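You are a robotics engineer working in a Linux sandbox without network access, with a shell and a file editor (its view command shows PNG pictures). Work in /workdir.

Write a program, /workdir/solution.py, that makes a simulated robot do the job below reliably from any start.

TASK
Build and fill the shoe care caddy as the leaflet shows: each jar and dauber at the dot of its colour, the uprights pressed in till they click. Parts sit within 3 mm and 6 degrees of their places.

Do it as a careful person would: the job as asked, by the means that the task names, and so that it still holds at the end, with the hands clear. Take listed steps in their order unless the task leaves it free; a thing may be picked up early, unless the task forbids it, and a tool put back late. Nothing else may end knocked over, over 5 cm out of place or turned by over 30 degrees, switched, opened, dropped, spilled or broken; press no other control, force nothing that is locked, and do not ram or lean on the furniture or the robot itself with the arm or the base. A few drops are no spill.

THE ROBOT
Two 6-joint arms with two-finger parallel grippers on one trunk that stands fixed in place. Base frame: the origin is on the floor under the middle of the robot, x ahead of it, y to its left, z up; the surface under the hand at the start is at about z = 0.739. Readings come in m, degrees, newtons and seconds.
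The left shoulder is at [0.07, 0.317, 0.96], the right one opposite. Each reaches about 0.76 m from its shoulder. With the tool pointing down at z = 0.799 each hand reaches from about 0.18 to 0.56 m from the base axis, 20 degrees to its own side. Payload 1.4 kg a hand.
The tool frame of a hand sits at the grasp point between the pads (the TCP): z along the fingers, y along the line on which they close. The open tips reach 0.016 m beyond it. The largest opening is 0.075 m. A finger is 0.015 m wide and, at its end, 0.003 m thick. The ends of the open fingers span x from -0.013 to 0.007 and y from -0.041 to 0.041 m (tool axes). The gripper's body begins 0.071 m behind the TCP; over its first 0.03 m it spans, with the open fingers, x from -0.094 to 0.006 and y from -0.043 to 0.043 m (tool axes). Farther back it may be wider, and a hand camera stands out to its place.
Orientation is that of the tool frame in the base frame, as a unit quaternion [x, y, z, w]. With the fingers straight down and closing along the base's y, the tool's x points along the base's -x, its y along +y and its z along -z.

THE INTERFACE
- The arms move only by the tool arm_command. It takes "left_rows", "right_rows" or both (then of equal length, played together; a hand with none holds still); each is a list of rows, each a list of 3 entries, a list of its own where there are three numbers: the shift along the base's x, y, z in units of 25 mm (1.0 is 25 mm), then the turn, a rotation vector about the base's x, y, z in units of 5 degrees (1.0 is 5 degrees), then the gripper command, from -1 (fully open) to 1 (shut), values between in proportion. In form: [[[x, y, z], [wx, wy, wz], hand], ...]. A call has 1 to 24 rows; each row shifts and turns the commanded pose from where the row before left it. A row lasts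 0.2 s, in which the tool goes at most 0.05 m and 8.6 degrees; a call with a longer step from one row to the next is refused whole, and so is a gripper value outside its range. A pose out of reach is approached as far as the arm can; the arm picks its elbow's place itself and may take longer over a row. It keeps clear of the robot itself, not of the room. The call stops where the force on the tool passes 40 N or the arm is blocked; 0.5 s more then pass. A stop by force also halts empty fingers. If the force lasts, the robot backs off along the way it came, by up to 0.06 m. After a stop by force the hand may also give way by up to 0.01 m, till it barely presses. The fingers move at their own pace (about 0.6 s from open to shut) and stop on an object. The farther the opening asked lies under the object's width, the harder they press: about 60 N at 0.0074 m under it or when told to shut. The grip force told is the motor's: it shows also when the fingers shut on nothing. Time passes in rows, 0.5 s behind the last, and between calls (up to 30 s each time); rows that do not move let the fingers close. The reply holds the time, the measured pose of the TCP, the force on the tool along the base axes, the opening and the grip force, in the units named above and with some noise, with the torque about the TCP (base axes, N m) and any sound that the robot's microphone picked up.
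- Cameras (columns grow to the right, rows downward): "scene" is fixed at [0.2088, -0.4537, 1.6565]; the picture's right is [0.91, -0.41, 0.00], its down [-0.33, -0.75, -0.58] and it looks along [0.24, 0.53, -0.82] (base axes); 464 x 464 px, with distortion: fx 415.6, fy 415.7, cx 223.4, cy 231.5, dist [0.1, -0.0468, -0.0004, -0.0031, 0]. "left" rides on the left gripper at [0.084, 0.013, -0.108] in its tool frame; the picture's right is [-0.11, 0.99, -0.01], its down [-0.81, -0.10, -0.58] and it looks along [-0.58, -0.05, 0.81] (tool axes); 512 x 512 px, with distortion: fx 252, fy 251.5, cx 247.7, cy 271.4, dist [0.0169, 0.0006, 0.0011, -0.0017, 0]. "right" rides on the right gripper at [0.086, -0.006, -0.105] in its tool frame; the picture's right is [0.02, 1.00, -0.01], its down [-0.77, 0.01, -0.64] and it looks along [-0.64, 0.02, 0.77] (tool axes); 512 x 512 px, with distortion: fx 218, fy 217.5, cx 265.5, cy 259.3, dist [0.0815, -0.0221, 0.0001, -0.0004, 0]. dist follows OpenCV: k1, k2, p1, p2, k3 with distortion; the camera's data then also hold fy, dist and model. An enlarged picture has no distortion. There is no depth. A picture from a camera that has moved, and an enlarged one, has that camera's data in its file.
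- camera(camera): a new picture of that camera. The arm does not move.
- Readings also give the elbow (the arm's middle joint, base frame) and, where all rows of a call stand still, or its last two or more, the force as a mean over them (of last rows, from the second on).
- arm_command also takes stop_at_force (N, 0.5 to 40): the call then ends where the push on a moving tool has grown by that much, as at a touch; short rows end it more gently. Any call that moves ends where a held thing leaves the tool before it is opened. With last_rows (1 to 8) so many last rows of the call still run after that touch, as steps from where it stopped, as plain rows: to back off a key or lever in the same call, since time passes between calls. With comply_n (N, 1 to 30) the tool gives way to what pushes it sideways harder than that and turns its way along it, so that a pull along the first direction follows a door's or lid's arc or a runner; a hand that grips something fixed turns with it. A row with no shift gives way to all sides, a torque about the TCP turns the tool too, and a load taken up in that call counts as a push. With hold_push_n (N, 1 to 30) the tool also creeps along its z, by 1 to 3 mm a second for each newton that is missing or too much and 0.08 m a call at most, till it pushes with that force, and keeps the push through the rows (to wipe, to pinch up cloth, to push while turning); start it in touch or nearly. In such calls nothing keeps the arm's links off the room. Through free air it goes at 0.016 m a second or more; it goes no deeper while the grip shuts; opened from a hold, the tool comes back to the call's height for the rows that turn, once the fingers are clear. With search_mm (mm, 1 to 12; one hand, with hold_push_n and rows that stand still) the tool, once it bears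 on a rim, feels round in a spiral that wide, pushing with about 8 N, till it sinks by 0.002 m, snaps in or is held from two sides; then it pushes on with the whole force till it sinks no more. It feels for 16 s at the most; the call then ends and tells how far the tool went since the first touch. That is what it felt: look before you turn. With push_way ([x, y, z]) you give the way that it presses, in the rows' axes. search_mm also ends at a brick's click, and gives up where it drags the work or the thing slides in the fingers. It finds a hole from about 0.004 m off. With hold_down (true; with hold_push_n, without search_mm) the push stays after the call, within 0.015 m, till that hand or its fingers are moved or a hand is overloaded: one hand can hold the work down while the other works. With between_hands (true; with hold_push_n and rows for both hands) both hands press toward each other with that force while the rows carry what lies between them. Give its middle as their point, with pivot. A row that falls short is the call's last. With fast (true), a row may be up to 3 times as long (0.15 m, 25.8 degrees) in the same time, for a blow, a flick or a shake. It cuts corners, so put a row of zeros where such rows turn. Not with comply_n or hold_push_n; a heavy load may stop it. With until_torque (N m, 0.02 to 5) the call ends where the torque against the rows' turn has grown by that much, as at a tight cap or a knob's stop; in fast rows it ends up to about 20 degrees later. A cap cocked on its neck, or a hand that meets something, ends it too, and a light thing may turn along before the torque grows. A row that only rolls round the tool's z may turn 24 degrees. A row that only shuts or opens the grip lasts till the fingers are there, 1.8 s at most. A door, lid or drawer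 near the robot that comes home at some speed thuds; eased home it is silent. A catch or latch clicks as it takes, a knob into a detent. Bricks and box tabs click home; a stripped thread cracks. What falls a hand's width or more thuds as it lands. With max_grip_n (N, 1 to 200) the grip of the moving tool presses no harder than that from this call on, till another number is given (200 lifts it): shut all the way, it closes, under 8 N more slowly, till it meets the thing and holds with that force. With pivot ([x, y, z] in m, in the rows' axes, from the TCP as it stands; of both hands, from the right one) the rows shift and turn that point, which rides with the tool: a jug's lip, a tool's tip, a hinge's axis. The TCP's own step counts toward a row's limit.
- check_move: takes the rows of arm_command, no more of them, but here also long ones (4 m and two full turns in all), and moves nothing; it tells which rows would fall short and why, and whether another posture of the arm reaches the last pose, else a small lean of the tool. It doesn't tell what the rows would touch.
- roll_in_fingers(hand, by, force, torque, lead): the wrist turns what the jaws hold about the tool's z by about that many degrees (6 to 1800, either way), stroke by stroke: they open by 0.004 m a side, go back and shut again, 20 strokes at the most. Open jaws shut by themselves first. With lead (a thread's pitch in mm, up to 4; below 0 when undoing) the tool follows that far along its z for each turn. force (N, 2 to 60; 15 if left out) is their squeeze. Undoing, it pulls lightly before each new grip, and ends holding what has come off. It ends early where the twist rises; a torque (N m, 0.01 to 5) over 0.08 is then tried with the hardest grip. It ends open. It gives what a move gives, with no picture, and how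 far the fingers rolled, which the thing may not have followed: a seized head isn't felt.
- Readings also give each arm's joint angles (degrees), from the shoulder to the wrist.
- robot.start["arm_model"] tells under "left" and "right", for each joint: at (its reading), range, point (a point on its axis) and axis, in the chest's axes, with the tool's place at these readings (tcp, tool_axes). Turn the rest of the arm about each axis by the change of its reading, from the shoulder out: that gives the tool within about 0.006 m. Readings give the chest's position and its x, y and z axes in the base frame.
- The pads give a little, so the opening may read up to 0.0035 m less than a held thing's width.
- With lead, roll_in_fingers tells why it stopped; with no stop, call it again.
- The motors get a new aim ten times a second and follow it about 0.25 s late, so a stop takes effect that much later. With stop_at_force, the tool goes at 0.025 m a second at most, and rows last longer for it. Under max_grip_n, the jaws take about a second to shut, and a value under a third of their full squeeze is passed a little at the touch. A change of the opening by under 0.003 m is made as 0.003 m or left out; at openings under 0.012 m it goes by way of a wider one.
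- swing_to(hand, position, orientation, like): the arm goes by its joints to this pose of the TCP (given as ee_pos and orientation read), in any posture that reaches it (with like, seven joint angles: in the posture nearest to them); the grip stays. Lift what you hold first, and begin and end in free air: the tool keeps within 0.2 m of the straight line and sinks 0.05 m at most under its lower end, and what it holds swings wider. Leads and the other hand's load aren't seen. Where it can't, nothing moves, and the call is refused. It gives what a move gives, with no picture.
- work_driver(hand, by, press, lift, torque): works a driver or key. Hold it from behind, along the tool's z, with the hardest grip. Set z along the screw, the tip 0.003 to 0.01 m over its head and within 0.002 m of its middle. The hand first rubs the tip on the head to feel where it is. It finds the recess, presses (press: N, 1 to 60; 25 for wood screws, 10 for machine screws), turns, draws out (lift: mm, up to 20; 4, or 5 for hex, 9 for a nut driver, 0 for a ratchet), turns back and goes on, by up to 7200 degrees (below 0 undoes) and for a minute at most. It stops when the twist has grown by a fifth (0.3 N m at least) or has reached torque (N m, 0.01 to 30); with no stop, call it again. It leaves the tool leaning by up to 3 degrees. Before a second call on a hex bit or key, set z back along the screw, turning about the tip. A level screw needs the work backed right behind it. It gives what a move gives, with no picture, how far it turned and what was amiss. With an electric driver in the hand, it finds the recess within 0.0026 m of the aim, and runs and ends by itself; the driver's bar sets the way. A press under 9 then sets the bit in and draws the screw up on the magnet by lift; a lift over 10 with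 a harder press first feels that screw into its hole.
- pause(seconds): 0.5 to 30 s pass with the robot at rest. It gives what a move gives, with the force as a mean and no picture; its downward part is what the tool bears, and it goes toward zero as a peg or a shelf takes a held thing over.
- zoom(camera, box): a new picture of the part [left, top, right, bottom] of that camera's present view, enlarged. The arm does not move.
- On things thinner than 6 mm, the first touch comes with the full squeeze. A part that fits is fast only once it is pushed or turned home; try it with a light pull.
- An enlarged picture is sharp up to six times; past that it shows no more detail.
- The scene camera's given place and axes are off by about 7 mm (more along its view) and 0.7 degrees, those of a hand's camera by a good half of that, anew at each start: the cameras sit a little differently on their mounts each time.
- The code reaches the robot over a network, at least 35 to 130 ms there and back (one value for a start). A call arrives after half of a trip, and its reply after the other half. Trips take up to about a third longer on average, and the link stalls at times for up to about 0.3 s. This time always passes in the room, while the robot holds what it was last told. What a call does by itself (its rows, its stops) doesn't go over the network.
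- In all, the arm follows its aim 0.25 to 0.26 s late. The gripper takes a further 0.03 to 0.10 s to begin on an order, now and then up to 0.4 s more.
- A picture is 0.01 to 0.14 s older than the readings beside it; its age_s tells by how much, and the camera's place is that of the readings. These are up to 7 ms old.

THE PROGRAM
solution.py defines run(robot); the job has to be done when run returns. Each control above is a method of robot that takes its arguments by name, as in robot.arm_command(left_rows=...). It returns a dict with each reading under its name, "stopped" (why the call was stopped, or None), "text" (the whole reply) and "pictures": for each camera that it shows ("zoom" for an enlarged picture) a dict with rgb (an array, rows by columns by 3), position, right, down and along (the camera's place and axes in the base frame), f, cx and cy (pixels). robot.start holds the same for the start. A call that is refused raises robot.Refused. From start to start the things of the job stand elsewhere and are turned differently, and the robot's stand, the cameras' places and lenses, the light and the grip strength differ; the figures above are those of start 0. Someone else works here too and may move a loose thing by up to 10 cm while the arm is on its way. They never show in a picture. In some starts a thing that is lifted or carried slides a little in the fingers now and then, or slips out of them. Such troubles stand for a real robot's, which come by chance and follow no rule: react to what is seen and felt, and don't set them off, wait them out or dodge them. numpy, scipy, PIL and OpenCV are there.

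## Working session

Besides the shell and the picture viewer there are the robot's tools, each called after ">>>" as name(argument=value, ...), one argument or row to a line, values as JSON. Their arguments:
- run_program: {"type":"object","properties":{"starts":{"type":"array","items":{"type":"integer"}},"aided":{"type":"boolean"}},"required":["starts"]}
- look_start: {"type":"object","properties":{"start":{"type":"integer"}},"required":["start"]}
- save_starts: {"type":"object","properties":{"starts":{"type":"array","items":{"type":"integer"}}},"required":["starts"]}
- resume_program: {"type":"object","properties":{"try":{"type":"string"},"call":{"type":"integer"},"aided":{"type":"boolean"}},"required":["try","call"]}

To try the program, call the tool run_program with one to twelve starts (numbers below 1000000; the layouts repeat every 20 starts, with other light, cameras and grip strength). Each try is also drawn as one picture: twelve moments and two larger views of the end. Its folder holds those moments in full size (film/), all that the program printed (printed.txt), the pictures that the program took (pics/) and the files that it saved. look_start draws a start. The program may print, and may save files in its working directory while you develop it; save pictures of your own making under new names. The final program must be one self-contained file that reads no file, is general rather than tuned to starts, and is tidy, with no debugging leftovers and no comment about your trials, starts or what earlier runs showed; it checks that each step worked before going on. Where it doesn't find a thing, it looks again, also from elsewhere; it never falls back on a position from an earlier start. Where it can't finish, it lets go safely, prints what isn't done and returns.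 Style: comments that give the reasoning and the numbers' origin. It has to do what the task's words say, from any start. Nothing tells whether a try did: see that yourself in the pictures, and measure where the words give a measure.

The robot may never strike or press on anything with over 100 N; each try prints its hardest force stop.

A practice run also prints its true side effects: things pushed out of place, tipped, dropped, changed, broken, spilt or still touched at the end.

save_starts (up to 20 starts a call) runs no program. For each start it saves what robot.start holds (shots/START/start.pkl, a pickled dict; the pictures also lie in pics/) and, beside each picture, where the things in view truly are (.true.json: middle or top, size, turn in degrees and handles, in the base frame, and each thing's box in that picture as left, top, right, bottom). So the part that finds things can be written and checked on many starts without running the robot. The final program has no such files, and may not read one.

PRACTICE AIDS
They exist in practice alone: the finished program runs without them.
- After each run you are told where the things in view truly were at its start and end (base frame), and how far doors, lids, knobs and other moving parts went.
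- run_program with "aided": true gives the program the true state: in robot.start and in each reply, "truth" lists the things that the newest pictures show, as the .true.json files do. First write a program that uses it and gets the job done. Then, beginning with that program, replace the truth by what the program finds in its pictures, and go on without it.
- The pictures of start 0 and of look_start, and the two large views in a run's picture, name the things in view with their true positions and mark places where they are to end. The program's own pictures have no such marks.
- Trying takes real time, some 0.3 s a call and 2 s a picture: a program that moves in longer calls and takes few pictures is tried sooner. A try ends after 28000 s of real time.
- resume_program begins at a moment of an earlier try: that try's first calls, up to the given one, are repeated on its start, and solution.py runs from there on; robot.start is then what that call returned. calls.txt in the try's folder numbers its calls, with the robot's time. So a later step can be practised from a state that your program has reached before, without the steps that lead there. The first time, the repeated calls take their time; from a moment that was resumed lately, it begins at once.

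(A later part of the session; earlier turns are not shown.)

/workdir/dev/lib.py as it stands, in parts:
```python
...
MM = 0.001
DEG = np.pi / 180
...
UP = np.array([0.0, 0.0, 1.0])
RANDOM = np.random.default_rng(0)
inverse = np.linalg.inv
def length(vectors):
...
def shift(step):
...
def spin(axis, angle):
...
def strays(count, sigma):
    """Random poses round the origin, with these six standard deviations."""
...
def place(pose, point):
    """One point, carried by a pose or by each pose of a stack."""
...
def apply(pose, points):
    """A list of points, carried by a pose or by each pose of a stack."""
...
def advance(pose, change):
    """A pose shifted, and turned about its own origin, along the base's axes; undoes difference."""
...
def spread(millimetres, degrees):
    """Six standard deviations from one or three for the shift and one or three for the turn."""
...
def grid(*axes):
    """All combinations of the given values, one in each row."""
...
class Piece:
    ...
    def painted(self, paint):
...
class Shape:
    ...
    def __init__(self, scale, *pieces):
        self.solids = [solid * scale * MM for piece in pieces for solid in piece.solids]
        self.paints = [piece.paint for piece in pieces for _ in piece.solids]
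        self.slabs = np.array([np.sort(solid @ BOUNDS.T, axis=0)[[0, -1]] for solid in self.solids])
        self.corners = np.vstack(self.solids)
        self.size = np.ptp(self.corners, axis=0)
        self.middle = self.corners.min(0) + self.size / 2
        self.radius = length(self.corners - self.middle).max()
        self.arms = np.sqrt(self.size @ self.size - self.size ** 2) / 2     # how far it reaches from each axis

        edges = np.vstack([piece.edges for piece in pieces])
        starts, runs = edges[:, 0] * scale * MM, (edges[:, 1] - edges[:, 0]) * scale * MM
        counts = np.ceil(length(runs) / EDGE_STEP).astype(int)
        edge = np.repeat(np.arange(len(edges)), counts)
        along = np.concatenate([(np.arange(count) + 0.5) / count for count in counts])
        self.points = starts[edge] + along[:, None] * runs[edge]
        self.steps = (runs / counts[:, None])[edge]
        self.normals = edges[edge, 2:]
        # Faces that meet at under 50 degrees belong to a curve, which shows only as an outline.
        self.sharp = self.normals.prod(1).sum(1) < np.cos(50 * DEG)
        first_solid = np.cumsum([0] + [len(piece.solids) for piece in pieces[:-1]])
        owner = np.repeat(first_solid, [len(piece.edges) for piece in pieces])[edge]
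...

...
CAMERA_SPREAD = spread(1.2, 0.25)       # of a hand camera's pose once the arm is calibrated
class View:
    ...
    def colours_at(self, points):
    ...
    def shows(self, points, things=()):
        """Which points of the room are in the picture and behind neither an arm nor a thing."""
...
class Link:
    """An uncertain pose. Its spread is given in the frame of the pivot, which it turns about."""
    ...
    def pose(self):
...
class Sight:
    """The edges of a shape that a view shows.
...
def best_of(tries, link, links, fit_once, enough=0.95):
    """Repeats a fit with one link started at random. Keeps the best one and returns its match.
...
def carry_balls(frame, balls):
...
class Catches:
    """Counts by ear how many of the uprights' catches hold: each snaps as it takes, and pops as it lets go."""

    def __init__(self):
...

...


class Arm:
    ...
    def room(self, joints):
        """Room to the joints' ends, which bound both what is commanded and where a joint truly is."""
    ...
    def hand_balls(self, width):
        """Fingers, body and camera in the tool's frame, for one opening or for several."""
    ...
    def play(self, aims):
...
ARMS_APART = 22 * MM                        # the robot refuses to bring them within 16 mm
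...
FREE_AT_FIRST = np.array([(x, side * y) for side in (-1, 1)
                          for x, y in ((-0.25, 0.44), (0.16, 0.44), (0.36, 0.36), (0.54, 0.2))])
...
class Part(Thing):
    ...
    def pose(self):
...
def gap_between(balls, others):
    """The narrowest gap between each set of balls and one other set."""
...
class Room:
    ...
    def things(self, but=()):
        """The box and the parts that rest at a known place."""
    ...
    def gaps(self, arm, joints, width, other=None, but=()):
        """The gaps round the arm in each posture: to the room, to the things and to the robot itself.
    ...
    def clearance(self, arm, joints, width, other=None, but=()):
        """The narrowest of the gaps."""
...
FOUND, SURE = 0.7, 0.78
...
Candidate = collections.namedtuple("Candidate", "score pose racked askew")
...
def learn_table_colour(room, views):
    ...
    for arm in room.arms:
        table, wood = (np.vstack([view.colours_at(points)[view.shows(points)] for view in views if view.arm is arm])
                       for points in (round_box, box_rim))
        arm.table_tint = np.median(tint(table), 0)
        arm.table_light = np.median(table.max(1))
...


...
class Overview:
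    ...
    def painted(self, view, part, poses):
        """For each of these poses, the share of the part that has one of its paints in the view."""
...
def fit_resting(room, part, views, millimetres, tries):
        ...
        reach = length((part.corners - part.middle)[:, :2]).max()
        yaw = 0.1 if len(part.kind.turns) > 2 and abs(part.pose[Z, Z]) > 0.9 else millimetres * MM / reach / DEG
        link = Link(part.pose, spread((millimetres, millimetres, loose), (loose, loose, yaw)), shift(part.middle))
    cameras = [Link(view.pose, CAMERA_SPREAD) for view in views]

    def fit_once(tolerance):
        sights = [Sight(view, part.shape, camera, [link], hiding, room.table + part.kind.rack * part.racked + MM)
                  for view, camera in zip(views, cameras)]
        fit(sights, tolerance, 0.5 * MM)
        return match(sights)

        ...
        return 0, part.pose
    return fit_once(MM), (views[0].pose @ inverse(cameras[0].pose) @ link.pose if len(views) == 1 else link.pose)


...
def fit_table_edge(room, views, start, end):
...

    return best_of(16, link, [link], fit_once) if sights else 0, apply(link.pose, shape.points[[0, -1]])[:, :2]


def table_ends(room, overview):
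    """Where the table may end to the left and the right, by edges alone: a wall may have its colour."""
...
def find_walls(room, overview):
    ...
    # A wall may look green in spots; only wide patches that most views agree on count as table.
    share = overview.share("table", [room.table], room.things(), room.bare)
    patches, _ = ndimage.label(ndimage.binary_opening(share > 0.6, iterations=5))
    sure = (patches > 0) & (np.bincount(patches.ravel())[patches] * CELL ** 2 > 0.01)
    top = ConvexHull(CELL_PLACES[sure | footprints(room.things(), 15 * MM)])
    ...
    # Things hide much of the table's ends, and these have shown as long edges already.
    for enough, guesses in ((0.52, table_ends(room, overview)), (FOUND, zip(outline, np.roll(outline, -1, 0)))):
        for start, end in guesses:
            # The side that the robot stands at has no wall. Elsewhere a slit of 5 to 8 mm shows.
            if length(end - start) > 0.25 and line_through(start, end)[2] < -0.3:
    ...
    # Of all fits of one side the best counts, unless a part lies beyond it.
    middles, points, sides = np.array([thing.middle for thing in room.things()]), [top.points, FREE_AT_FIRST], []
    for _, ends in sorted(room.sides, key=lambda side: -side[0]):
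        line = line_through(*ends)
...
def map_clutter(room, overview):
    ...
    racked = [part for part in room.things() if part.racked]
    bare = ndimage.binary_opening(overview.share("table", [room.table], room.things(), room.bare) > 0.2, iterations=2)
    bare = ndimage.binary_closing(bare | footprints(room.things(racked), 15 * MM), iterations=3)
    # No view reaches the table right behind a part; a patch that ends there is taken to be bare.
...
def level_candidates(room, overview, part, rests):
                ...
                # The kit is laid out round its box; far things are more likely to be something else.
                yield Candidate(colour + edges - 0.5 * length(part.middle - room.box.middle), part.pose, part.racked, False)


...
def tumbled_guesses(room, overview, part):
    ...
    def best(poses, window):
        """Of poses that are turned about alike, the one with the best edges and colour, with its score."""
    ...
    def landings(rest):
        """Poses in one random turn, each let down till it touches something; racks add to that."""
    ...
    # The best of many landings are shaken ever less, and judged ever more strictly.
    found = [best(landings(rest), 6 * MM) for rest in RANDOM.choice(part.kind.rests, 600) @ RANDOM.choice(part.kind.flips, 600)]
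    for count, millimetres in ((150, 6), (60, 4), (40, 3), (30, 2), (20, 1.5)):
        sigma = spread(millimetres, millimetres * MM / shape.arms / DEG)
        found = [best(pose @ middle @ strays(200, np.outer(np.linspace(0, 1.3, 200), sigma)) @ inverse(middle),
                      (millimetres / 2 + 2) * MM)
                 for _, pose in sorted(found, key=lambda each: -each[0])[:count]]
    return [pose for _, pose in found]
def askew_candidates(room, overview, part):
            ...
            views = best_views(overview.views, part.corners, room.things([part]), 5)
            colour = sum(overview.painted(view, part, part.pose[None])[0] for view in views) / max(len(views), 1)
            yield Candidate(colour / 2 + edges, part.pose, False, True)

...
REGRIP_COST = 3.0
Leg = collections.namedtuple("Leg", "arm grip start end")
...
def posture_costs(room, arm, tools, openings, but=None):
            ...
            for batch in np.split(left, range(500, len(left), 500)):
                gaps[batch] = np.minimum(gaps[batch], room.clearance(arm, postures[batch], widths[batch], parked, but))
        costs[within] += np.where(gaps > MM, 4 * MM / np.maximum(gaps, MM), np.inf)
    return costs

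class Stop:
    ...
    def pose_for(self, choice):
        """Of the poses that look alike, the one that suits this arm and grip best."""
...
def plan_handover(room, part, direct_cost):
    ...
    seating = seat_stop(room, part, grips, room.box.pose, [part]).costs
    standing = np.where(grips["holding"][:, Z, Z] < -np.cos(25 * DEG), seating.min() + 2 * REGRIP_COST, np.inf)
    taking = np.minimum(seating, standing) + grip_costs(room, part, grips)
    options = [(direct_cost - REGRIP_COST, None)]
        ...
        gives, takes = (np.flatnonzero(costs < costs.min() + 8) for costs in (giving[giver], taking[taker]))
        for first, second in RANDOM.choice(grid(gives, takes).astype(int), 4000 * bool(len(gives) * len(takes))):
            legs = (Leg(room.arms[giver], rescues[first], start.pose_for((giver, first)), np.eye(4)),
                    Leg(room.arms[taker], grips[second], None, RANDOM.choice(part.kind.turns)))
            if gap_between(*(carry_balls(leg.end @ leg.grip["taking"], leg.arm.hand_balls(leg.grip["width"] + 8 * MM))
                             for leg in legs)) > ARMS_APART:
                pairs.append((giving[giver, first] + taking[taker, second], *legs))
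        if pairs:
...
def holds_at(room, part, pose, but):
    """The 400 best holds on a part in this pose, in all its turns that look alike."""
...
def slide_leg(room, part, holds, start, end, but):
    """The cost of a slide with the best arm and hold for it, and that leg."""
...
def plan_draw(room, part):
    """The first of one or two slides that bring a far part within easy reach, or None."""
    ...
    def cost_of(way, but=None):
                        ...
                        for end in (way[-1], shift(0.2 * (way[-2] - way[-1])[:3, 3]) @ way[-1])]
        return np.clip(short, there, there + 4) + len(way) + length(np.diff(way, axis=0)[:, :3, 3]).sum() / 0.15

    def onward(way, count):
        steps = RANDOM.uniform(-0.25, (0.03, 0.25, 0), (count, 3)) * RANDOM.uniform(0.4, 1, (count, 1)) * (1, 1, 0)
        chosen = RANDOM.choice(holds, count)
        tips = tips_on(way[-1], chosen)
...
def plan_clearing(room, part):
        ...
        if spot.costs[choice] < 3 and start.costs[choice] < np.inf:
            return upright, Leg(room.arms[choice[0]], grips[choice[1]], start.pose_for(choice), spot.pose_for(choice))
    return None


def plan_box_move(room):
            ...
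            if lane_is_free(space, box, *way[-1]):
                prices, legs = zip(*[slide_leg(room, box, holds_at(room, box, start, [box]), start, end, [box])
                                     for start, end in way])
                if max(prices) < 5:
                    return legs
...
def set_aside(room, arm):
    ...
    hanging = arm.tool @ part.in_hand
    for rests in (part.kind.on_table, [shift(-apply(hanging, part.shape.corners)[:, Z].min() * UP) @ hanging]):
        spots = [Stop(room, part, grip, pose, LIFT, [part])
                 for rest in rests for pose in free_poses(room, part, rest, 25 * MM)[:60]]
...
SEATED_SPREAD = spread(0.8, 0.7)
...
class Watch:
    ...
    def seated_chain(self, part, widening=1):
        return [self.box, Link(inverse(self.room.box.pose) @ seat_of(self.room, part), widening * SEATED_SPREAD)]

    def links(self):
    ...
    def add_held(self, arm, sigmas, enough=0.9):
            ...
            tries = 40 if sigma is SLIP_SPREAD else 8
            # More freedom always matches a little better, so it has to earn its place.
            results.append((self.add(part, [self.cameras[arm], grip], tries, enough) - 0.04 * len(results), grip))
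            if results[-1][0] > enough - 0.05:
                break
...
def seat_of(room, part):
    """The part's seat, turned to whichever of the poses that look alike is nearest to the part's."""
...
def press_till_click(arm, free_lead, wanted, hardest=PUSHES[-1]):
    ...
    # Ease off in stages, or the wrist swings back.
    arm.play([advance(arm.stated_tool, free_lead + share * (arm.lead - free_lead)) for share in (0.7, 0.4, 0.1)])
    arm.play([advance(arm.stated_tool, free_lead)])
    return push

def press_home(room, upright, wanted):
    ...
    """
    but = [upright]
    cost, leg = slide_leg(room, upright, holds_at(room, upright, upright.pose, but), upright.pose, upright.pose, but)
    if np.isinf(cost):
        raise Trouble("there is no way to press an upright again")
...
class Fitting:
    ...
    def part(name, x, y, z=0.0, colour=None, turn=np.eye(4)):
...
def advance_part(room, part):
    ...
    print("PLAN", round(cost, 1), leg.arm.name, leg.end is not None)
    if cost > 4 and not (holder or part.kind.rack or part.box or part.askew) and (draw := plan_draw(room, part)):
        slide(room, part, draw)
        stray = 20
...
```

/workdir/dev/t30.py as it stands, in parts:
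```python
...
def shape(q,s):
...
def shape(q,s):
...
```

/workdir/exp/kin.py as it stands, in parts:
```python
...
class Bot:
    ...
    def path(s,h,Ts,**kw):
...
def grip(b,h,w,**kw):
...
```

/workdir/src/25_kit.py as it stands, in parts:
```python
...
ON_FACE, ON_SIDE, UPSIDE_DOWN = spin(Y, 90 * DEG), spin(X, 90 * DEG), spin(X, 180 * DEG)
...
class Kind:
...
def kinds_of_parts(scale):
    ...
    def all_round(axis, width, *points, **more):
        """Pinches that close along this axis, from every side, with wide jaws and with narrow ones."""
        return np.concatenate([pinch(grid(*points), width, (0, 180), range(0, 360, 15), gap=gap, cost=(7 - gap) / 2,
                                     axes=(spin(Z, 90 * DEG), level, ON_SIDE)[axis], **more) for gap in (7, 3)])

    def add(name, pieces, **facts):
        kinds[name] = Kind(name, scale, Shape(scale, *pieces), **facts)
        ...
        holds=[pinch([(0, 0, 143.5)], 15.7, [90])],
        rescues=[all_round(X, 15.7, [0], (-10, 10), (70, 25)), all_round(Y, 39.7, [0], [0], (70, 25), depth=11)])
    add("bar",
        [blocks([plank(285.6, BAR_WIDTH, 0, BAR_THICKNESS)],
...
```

```bash
cd /workdir && python tools/build.py - && cp dev/lib.py tmp/lib_before.py && cp -r src src_044 && sed -n 92,100p src/20_shapes.py && sed -n 118,128p src/25_kit.py && sed -n 176,181p src/25_kit.py && sed -n 90,96p src/40_arm.py
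cat > tmp/e.py <<'E'
import sys; sys.path.insert(0,'tools'); from ed import *
sub('20','''        self.arms = np.sqrt(self.size @ self.size - self.size ** 2) / 2     # how far it reaches from each axis''',
'''        self.arms = np.sqrt(self.size @ self.size - self.size ** 2) / 2     # its reach from each axis''')
sub('25','''        return np.concatenate([pinch(grid(*points), width, (0, 180), range(0, 360, 15), gap=gap, cost=(7 - gap) / 2,
                                     axes=(spin(Z, 90 * DEG), level, ON_SIDE)[axis], **more) for gap in (7, 3)])''',
'''        return np.concatenate([pinch(grid(*points), width, (0, 180), range(0, 360, 15),
                                     gap=gap, cost=(7 - gap) / 2,
                                     axes=(spin(Z, 90 * DEG), level, ON_SIDE)[axis], **more)
                               for gap in (7, 3)])''')
sub('25','''        rescues=[all_round(X, 15.7, [0], (-10, 10), (70, 25)), all_round(Y, 39.7, [0], [0], (70, 25), depth=11)])''',
'''        rescues=[all_round(X, 15.7, [0], (-10, 10), (70, 25)),
                 all_round(Y, 39.7, [0], [0], (70, 25), depth=11)])''')
sub('40','''    """Counts by ear how many of the uprights' catches hold: each snaps as it takes, and pops as it lets go."""''',
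'''    """Counts by ear how many of the uprights' catches hold: each snaps as it takes and pops as it frees."""''')
sub('60','''        table, wood = (np.vstack([view.colours_at(points)[view.shows(points)] for view in views if view.arm is arm])
''','''        table, wood = (np.vstack([view.colours_at(points)[view.shows(points)]
                                  for view in views if view.arm is arm])
''')
sub('60','''        yaw = 0.1 if len(part.kind.turns) > 2 and abs(part.pose[Z, Z]) > 0.9 else millimetres * MM / reach / DEG
        link = Link(part.pose, spread((millimetres, millimetres, loose), (loose, loose, yaw)), shift(part.middle))
''','''        is_round = len(part.kind.turns) > 2 and abs(part.pose[Z, Z]) > 0.9
        yaw = 0.1 if is_round else millimetres * MM / reach / DEG
        link = Link(part.pose, spread((millimetres, millimetres, loose), (loose, loose, yaw)),
                    shift(part.middle))
''')
sub('60','''    cameras = [Link(view.pose, CAMERA_SPREAD) for view in views]

    def fit_once(tolerance):
        sights = [Sight(view, part.shape, camera, [link], hiding, room.table + part.kind.rack * part.racked + MM)
                  for view, camera in zip(views, cameras)]
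''','''    cameras = [Link(view.pose, CAMERA_SPREAD) for view in views]
    floor = room.table + part.kind.rack * part.racked + MM

    def fit_once(tolerance):
        sights = [Sight(view, part.shape, camera, [link], hiding, floor)
                  for view, camera in zip(views, cameras)]
''')
sub('60','''    return fit_once(MM), (views[0].pose @ inverse(cameras[0].pose) @ link.pose if len(views) == 1 else link.pose)
''','''    edges = fit_once(MM)
    return edges, (views[0].pose @ inverse(cameras[0].pose) @ link.pose if len(views) == 1 else link.pose)
''')
sub('60','''    return best_of(16, link, [link], fit_once) if sights else 0, apply(link.pose, shape.points[[0, -1]])[:, :2]
''','''    edges = best_of(16, link, [link], fit_once) if sights else 0
    return edges, apply(link.pose, shape.points[[0, -1]])[:, :2]
''')
sub('60','''    for enough, guesses in ((0.52, table_ends(room, overview)), (FOUND, zip(outline, np.roll(outline, -1, 0)))):
''','''    for enough, guesses in ((0.52, table_ends(room, overview)),
                            (FOUND, zip(outline, np.roll(outline, -1, 0)))):
''')
sub('60','''    middles, points, sides = np.array([thing.middle for thing in room.things()]), [top.points, FREE_AT_FIRST], []
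''','''    middles = np.array([thing.middle for thing in room.things()])
    points, sides = [top.points, FREE_AT_FIRST], []
''')
sub('60','''    bare = ndimage.binary_opening(overview.share("table", [room.table], room.things(), room.bare) > 0.2, iterations=2)
''','''    share = overview.share("table", [room.table], room.things(), room.bare)
    bare = ndimage.binary_opening(share > 0.2, iterations=2)
''')
sub('60','''                yield Candidate(colour + edges - 0.5 * length(part.middle - room.box.middle), part.pose, part.racked, False)
''','''                score = colour + edges - 0.5 * length(part.middle - room.box.middle)
                yield Candidate(score, part.pose, part.racked, False)
''')
sub('60','''    found = [best(landings(rest), 6 * MM) for rest in RANDOM.choice(part.kind.rests, 600) @ RANDOM.choice(part.kind.flips, 600)]
''','''    found = [best(landings(rest), 6 * MM)
             for rest in RANDOM.choice(part.kind.rests, 600) @ RANDOM.choice(part.kind.flips, 600)]
''')
sub('60','''        found = [best(pose @ middle @ strays(200, np.outer(np.linspace(0, 1.3, 200), sigma)) @ inverse(middle),
                      (millimetres / 2 + 2) * MM)
''','''        sigmas = np.outer(np.linspace(0, 1.3, 200), sigma)
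        found = [best(pose @ middle @ strays(200, sigmas) @ inverse(middle), (millimetres / 2 + 2) * MM)
''')
sub('60','''        sigma = spread(millimetres, millimetres * MM / shape.arms / DEG)
        sigmas = np.outer(np.linspace(0, 1.3, 200), sigma)
''','''        sigmas = np.outer(np.linspace(0, 1.3, 200), spread(millimetres, millimetres * MM / shape.arms / DEG))
''')
sub('60','''            colour = sum(overview.painted(view, part, part.pose[None])[0] for view in views) / max(len(views), 1)
''','''            colour = np.mean([overview.painted(view, part, part.pose[None])[0] for view in views] or 0)
''')
sub('65','''                gaps[batch] = np.minimum(gaps[batch], room.clearance(arm, postures[batch], widths[batch], parked, but))
''','''                gaps[batch] = np.minimum(gaps[batch],
                                         room.clearance(arm, postures[batch], widths[batch], parked, but))
''')
sub('65','''    standing = np.where(grips["holding"][:, Z, Z] < -np.cos(25 * DEG), seating.min() + 2 * REGRIP_COST, np.inf)
''','''    from_above = grips["holding"][:, Z, Z] < -np.cos(25 * DEG)
    standing = np.where(from_above, seating.min() + 2 * REGRIP_COST, np.inf)
''')
sub('65','''        for first, second in RANDOM.choice(grid(gives, takes).astype(int), 4000 * bool(len(gives) * len(takes))):
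''','''        both = grid(gives, takes).astype(int)
        for first, second in RANDOM.choice(both, 4000 if len(both) else 0):
''')
sub('65','''            if gap_between(*(carry_balls(leg.end @ leg.grip["taking"], leg.arm.hand_balls(leg.grip["width"] + 8 * MM))
                             for leg in legs)) > ARMS_APART:
''','''            hands = [carry_balls(leg.end @ leg.grip["taking"], leg.arm.hand_balls(leg.grip["width"] + 8 * MM))
                     for leg in legs]
            if gap_between(*hands) > ARMS_APART:
''')
sub('65','''        return np.clip(short, there, there + 4) + len(way) + length(np.diff(way, axis=0)[:, :3, 3]).sum() / 0.15
''','''        distance = length(np.diff(way, axis=0)[:, :3, 3]).sum()
        return np.clip(short, there, there + 4) + len(way) + distance / 0.15
''')
sub('65','''        steps = RANDOM.uniform(-0.25, (0.03, 0.25, 0), (count, 3)) * RANDOM.uniform(0.4, 1, (count, 1)) * (1, 1, 0)
''','''        steps = RANDOM.uniform(-0.25, (0.03, 0.25, 0), (count, 3)) * (1, 1, 0)
        steps *= RANDOM.uniform(0.4, 1, (count, 1))
''')
sub('65','''            return upright, Leg(room.arms[choice[0]], grips[choice[1]], start.pose_for(choice), spot.pose_for(choice))
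''','''            return upright, Leg(room.arms[choice[0]], grips[choice[1]],
                                start.pose_for(choice), spot.pose_for(choice))
''')
sub('65','''                prices, legs = zip(*[slide_leg(room, box, holds_at(room, box, start, [box]), start, end, [box])
                                     for start, end in way])
''','''                slides = [slide_leg(room, box, holds_at(room, box, start, [box]), start, end, [box])
                          for start, end in way]
                prices, legs = zip(*slides)
''')
sub('70','''    for rests in (part.kind.on_table, [shift(-apply(hanging, part.shape.corners)[:, Z].min() * UP) @ hanging]):
''','''    as_it_hangs = shift(-apply(hanging, part.shape.corners)[:, Z].min() * UP) @ hanging
    for rests in (part.kind.on_table, [as_it_hangs]):
''')
sub('75','''        return [self.box, Link(inverse(self.room.box.pose) @ seat_of(self.room, part), widening * SEATED_SPREAD)]
''','''        seat = inverse(self.room.box.pose) @ seat_of(self.room, part)
        return [self.box, Link(seat, widening * SEATED_SPREAD)]
''')
sub('75','''            # More freedom always matches a little better, so it has to earn its place.
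            results.append((self.add(part, [self.cameras[arm], grip], tries, enough) - 0.04 * len(results), grip))
''','''            edges = self.add(part, [self.cameras[arm], grip], tries, enough)
            # More freedom always matches a little better, so it has to earn its place.
            results.append((edges - 0.04 * len(results), grip))
''')
sub('75','''    arm.play([advance(arm.stated_tool, free_lead + share * (arm.lead - free_lead)) for share in (0.7, 0.4, 0.1)])
''','''    arm.play([advance(arm.stated_tool, free_lead + share * (arm.lead - free_lead))
              for share in (0.7, 0.4, 0.1)])
''')
sub('75','''    but = [upright]
    cost, leg = slide_leg(room, upright, holds_at(room, upright, upright.pose, but), upright.pose, upright.pose, but)
''','''    holds = holds_at(room, upright, upright.pose, [upright])
    cost, leg = slide_leg(room, upright, holds, upright.pose, upright.pose, [upright])
''')
sub('80','''    if cost > 4 and not (holder or part.kind.rack or part.box or part.askew) and (draw := plan_draw(room, part)):
''','''    lies_loose = not (holder or part.kind.rack or part.box or part.askew)
    if cost > 4 and lies_loose and (draw := plan_draw(room, part)):
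''')
E
python tmp/e.py && awk 'length>110{print FILENAME":"FNR": "substr($0,1,60)}' src/*.py; sed -n 255,278p src/60_find.py; grep -n "def grid" -A6 src/10_geometry.py
```

```text
        self.paints = [piece.paint for piece in pieces for _ in piece.solids]
        self.slabs = np.array([np.sort(solid @ BOUNDS.T, axis=0)[[0, -1]] for solid in self.solids])
        self.corners = np.vstack(self.solids)
        self.size = np.ptp(self.corners, axis=0)
        self.middle = self.corners.min(0) + self.size / 2
        self.radius = length(self.corners - self.middle).max()
        self.arms = np.sqrt(self.size @ self.size - self.size ** 2) / 2     # how far it reaches from each axis

        edges = np.vstack([piece.edges for piece in pieces])
                                rolls=range(-72, 73, 12), depth=TIP)
    level, racked = np.eye(4), shift(RACK_FLOOR * MM * UP)
    on_head = spin(X, 87 * DEG)         # a stick with a head lies on both, a little off level
    kinds = {}

    def all_round(axis, width, *points, **more):
        """Pinches that close along this axis, from every side, with wide jaws and with narrow ones."""
        return np.concatenate([pinch(grid(*points), width, (0, 180), range(0, 360, 15), gap=gap, cost=(7 - gap) / 2,
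                                     axes=(spin(Z, 90 * DEG), level, ON_SIDE)[axis], **more) for gap in (7, 3)])

    def add(name, pieces, **facts):
        turns=2, play=0.5, laid_out=racked, rack=26, fallen=[level, ON_FACE, ON_SIDE],
        grips=[pinch([(0, 0, 125)], 15.7, [90]), pinch([(0, 0, 130)], 19.7, cost=0.2)],
        holds=[pinch([(0, 0, 143.5)], 15.7, [90])],
        rescues=[all_round(X, 15.7, [0], (-10, 10), (70, 25)), all_round(Y, 39.7, [0], [0], (70, 25), depth=11)])
    add("bar",
        [blocks([plank(285.6, BAR_WIDTH, 0, BAR_THICKNESS)],


class Catches:
    """Counts by ear how many of the uprights' catches hold: each snaps as it takes, and pops as it lets go."""

    def __init__(self):
        self.holding = 0
src/60_find.py:378:     print("CLOSE", part.name, round(edges, 2), (difference(s
src/65_plan.py:217:     return holds["cost"] + [posture_costs(room, arm, tools, 
src/75_seat.py:298:     print("SEATED", round(edges, 2), (twist(inverse(seat_of(
    edges = best_of(16, link, [link], fit_once) if sights else 0
    return edges, apply(link.pose, shape.points[[0, -1]])[:, :2]


def table_ends(room, overview):
    """Where the table may end to the left and the right, by edges alone: a wall may have its colour."""
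    places, normals = overview.edges_on_table()
    middle = room.box.middle[:2]

    def edge_lengths(way):
        """How much edge runs square to this way, at each distance from the box."""
        distances = (places[np.abs(normals @ way) > np.cos(12 * DEG)] - middle) @ way
        return np.convolve(np.histogram(distances, np.arange(0, 1, CELL))[0], np.ones(4), "same") * CELL

    # The front edge is the longest between box and robot; the ends are the last ones square to it.
    front = max(spin(Z, np.arange(125, 235, 0.25) * DEG)[:, :2, X], key=lambda way: edge_lengths(way).max())
    for side in (-1, 1):
        outward = side * front[::-1] * (1, -1)
        for distance in np.flatnonzero(edge_lengths(outward) > 0.2)[-1:]:
            corner = middle + CELL * (distance * outward + edge_lengths(front).argmax() * front)
            yield [corner - 0.65 * front, corner][::side]


def find_walls(room, overview):
86:def grid(*axes):
87-    """All combinations of the given values, one in each row."""
88-    return np.array(list(itertools.product(*axes)), float)
```

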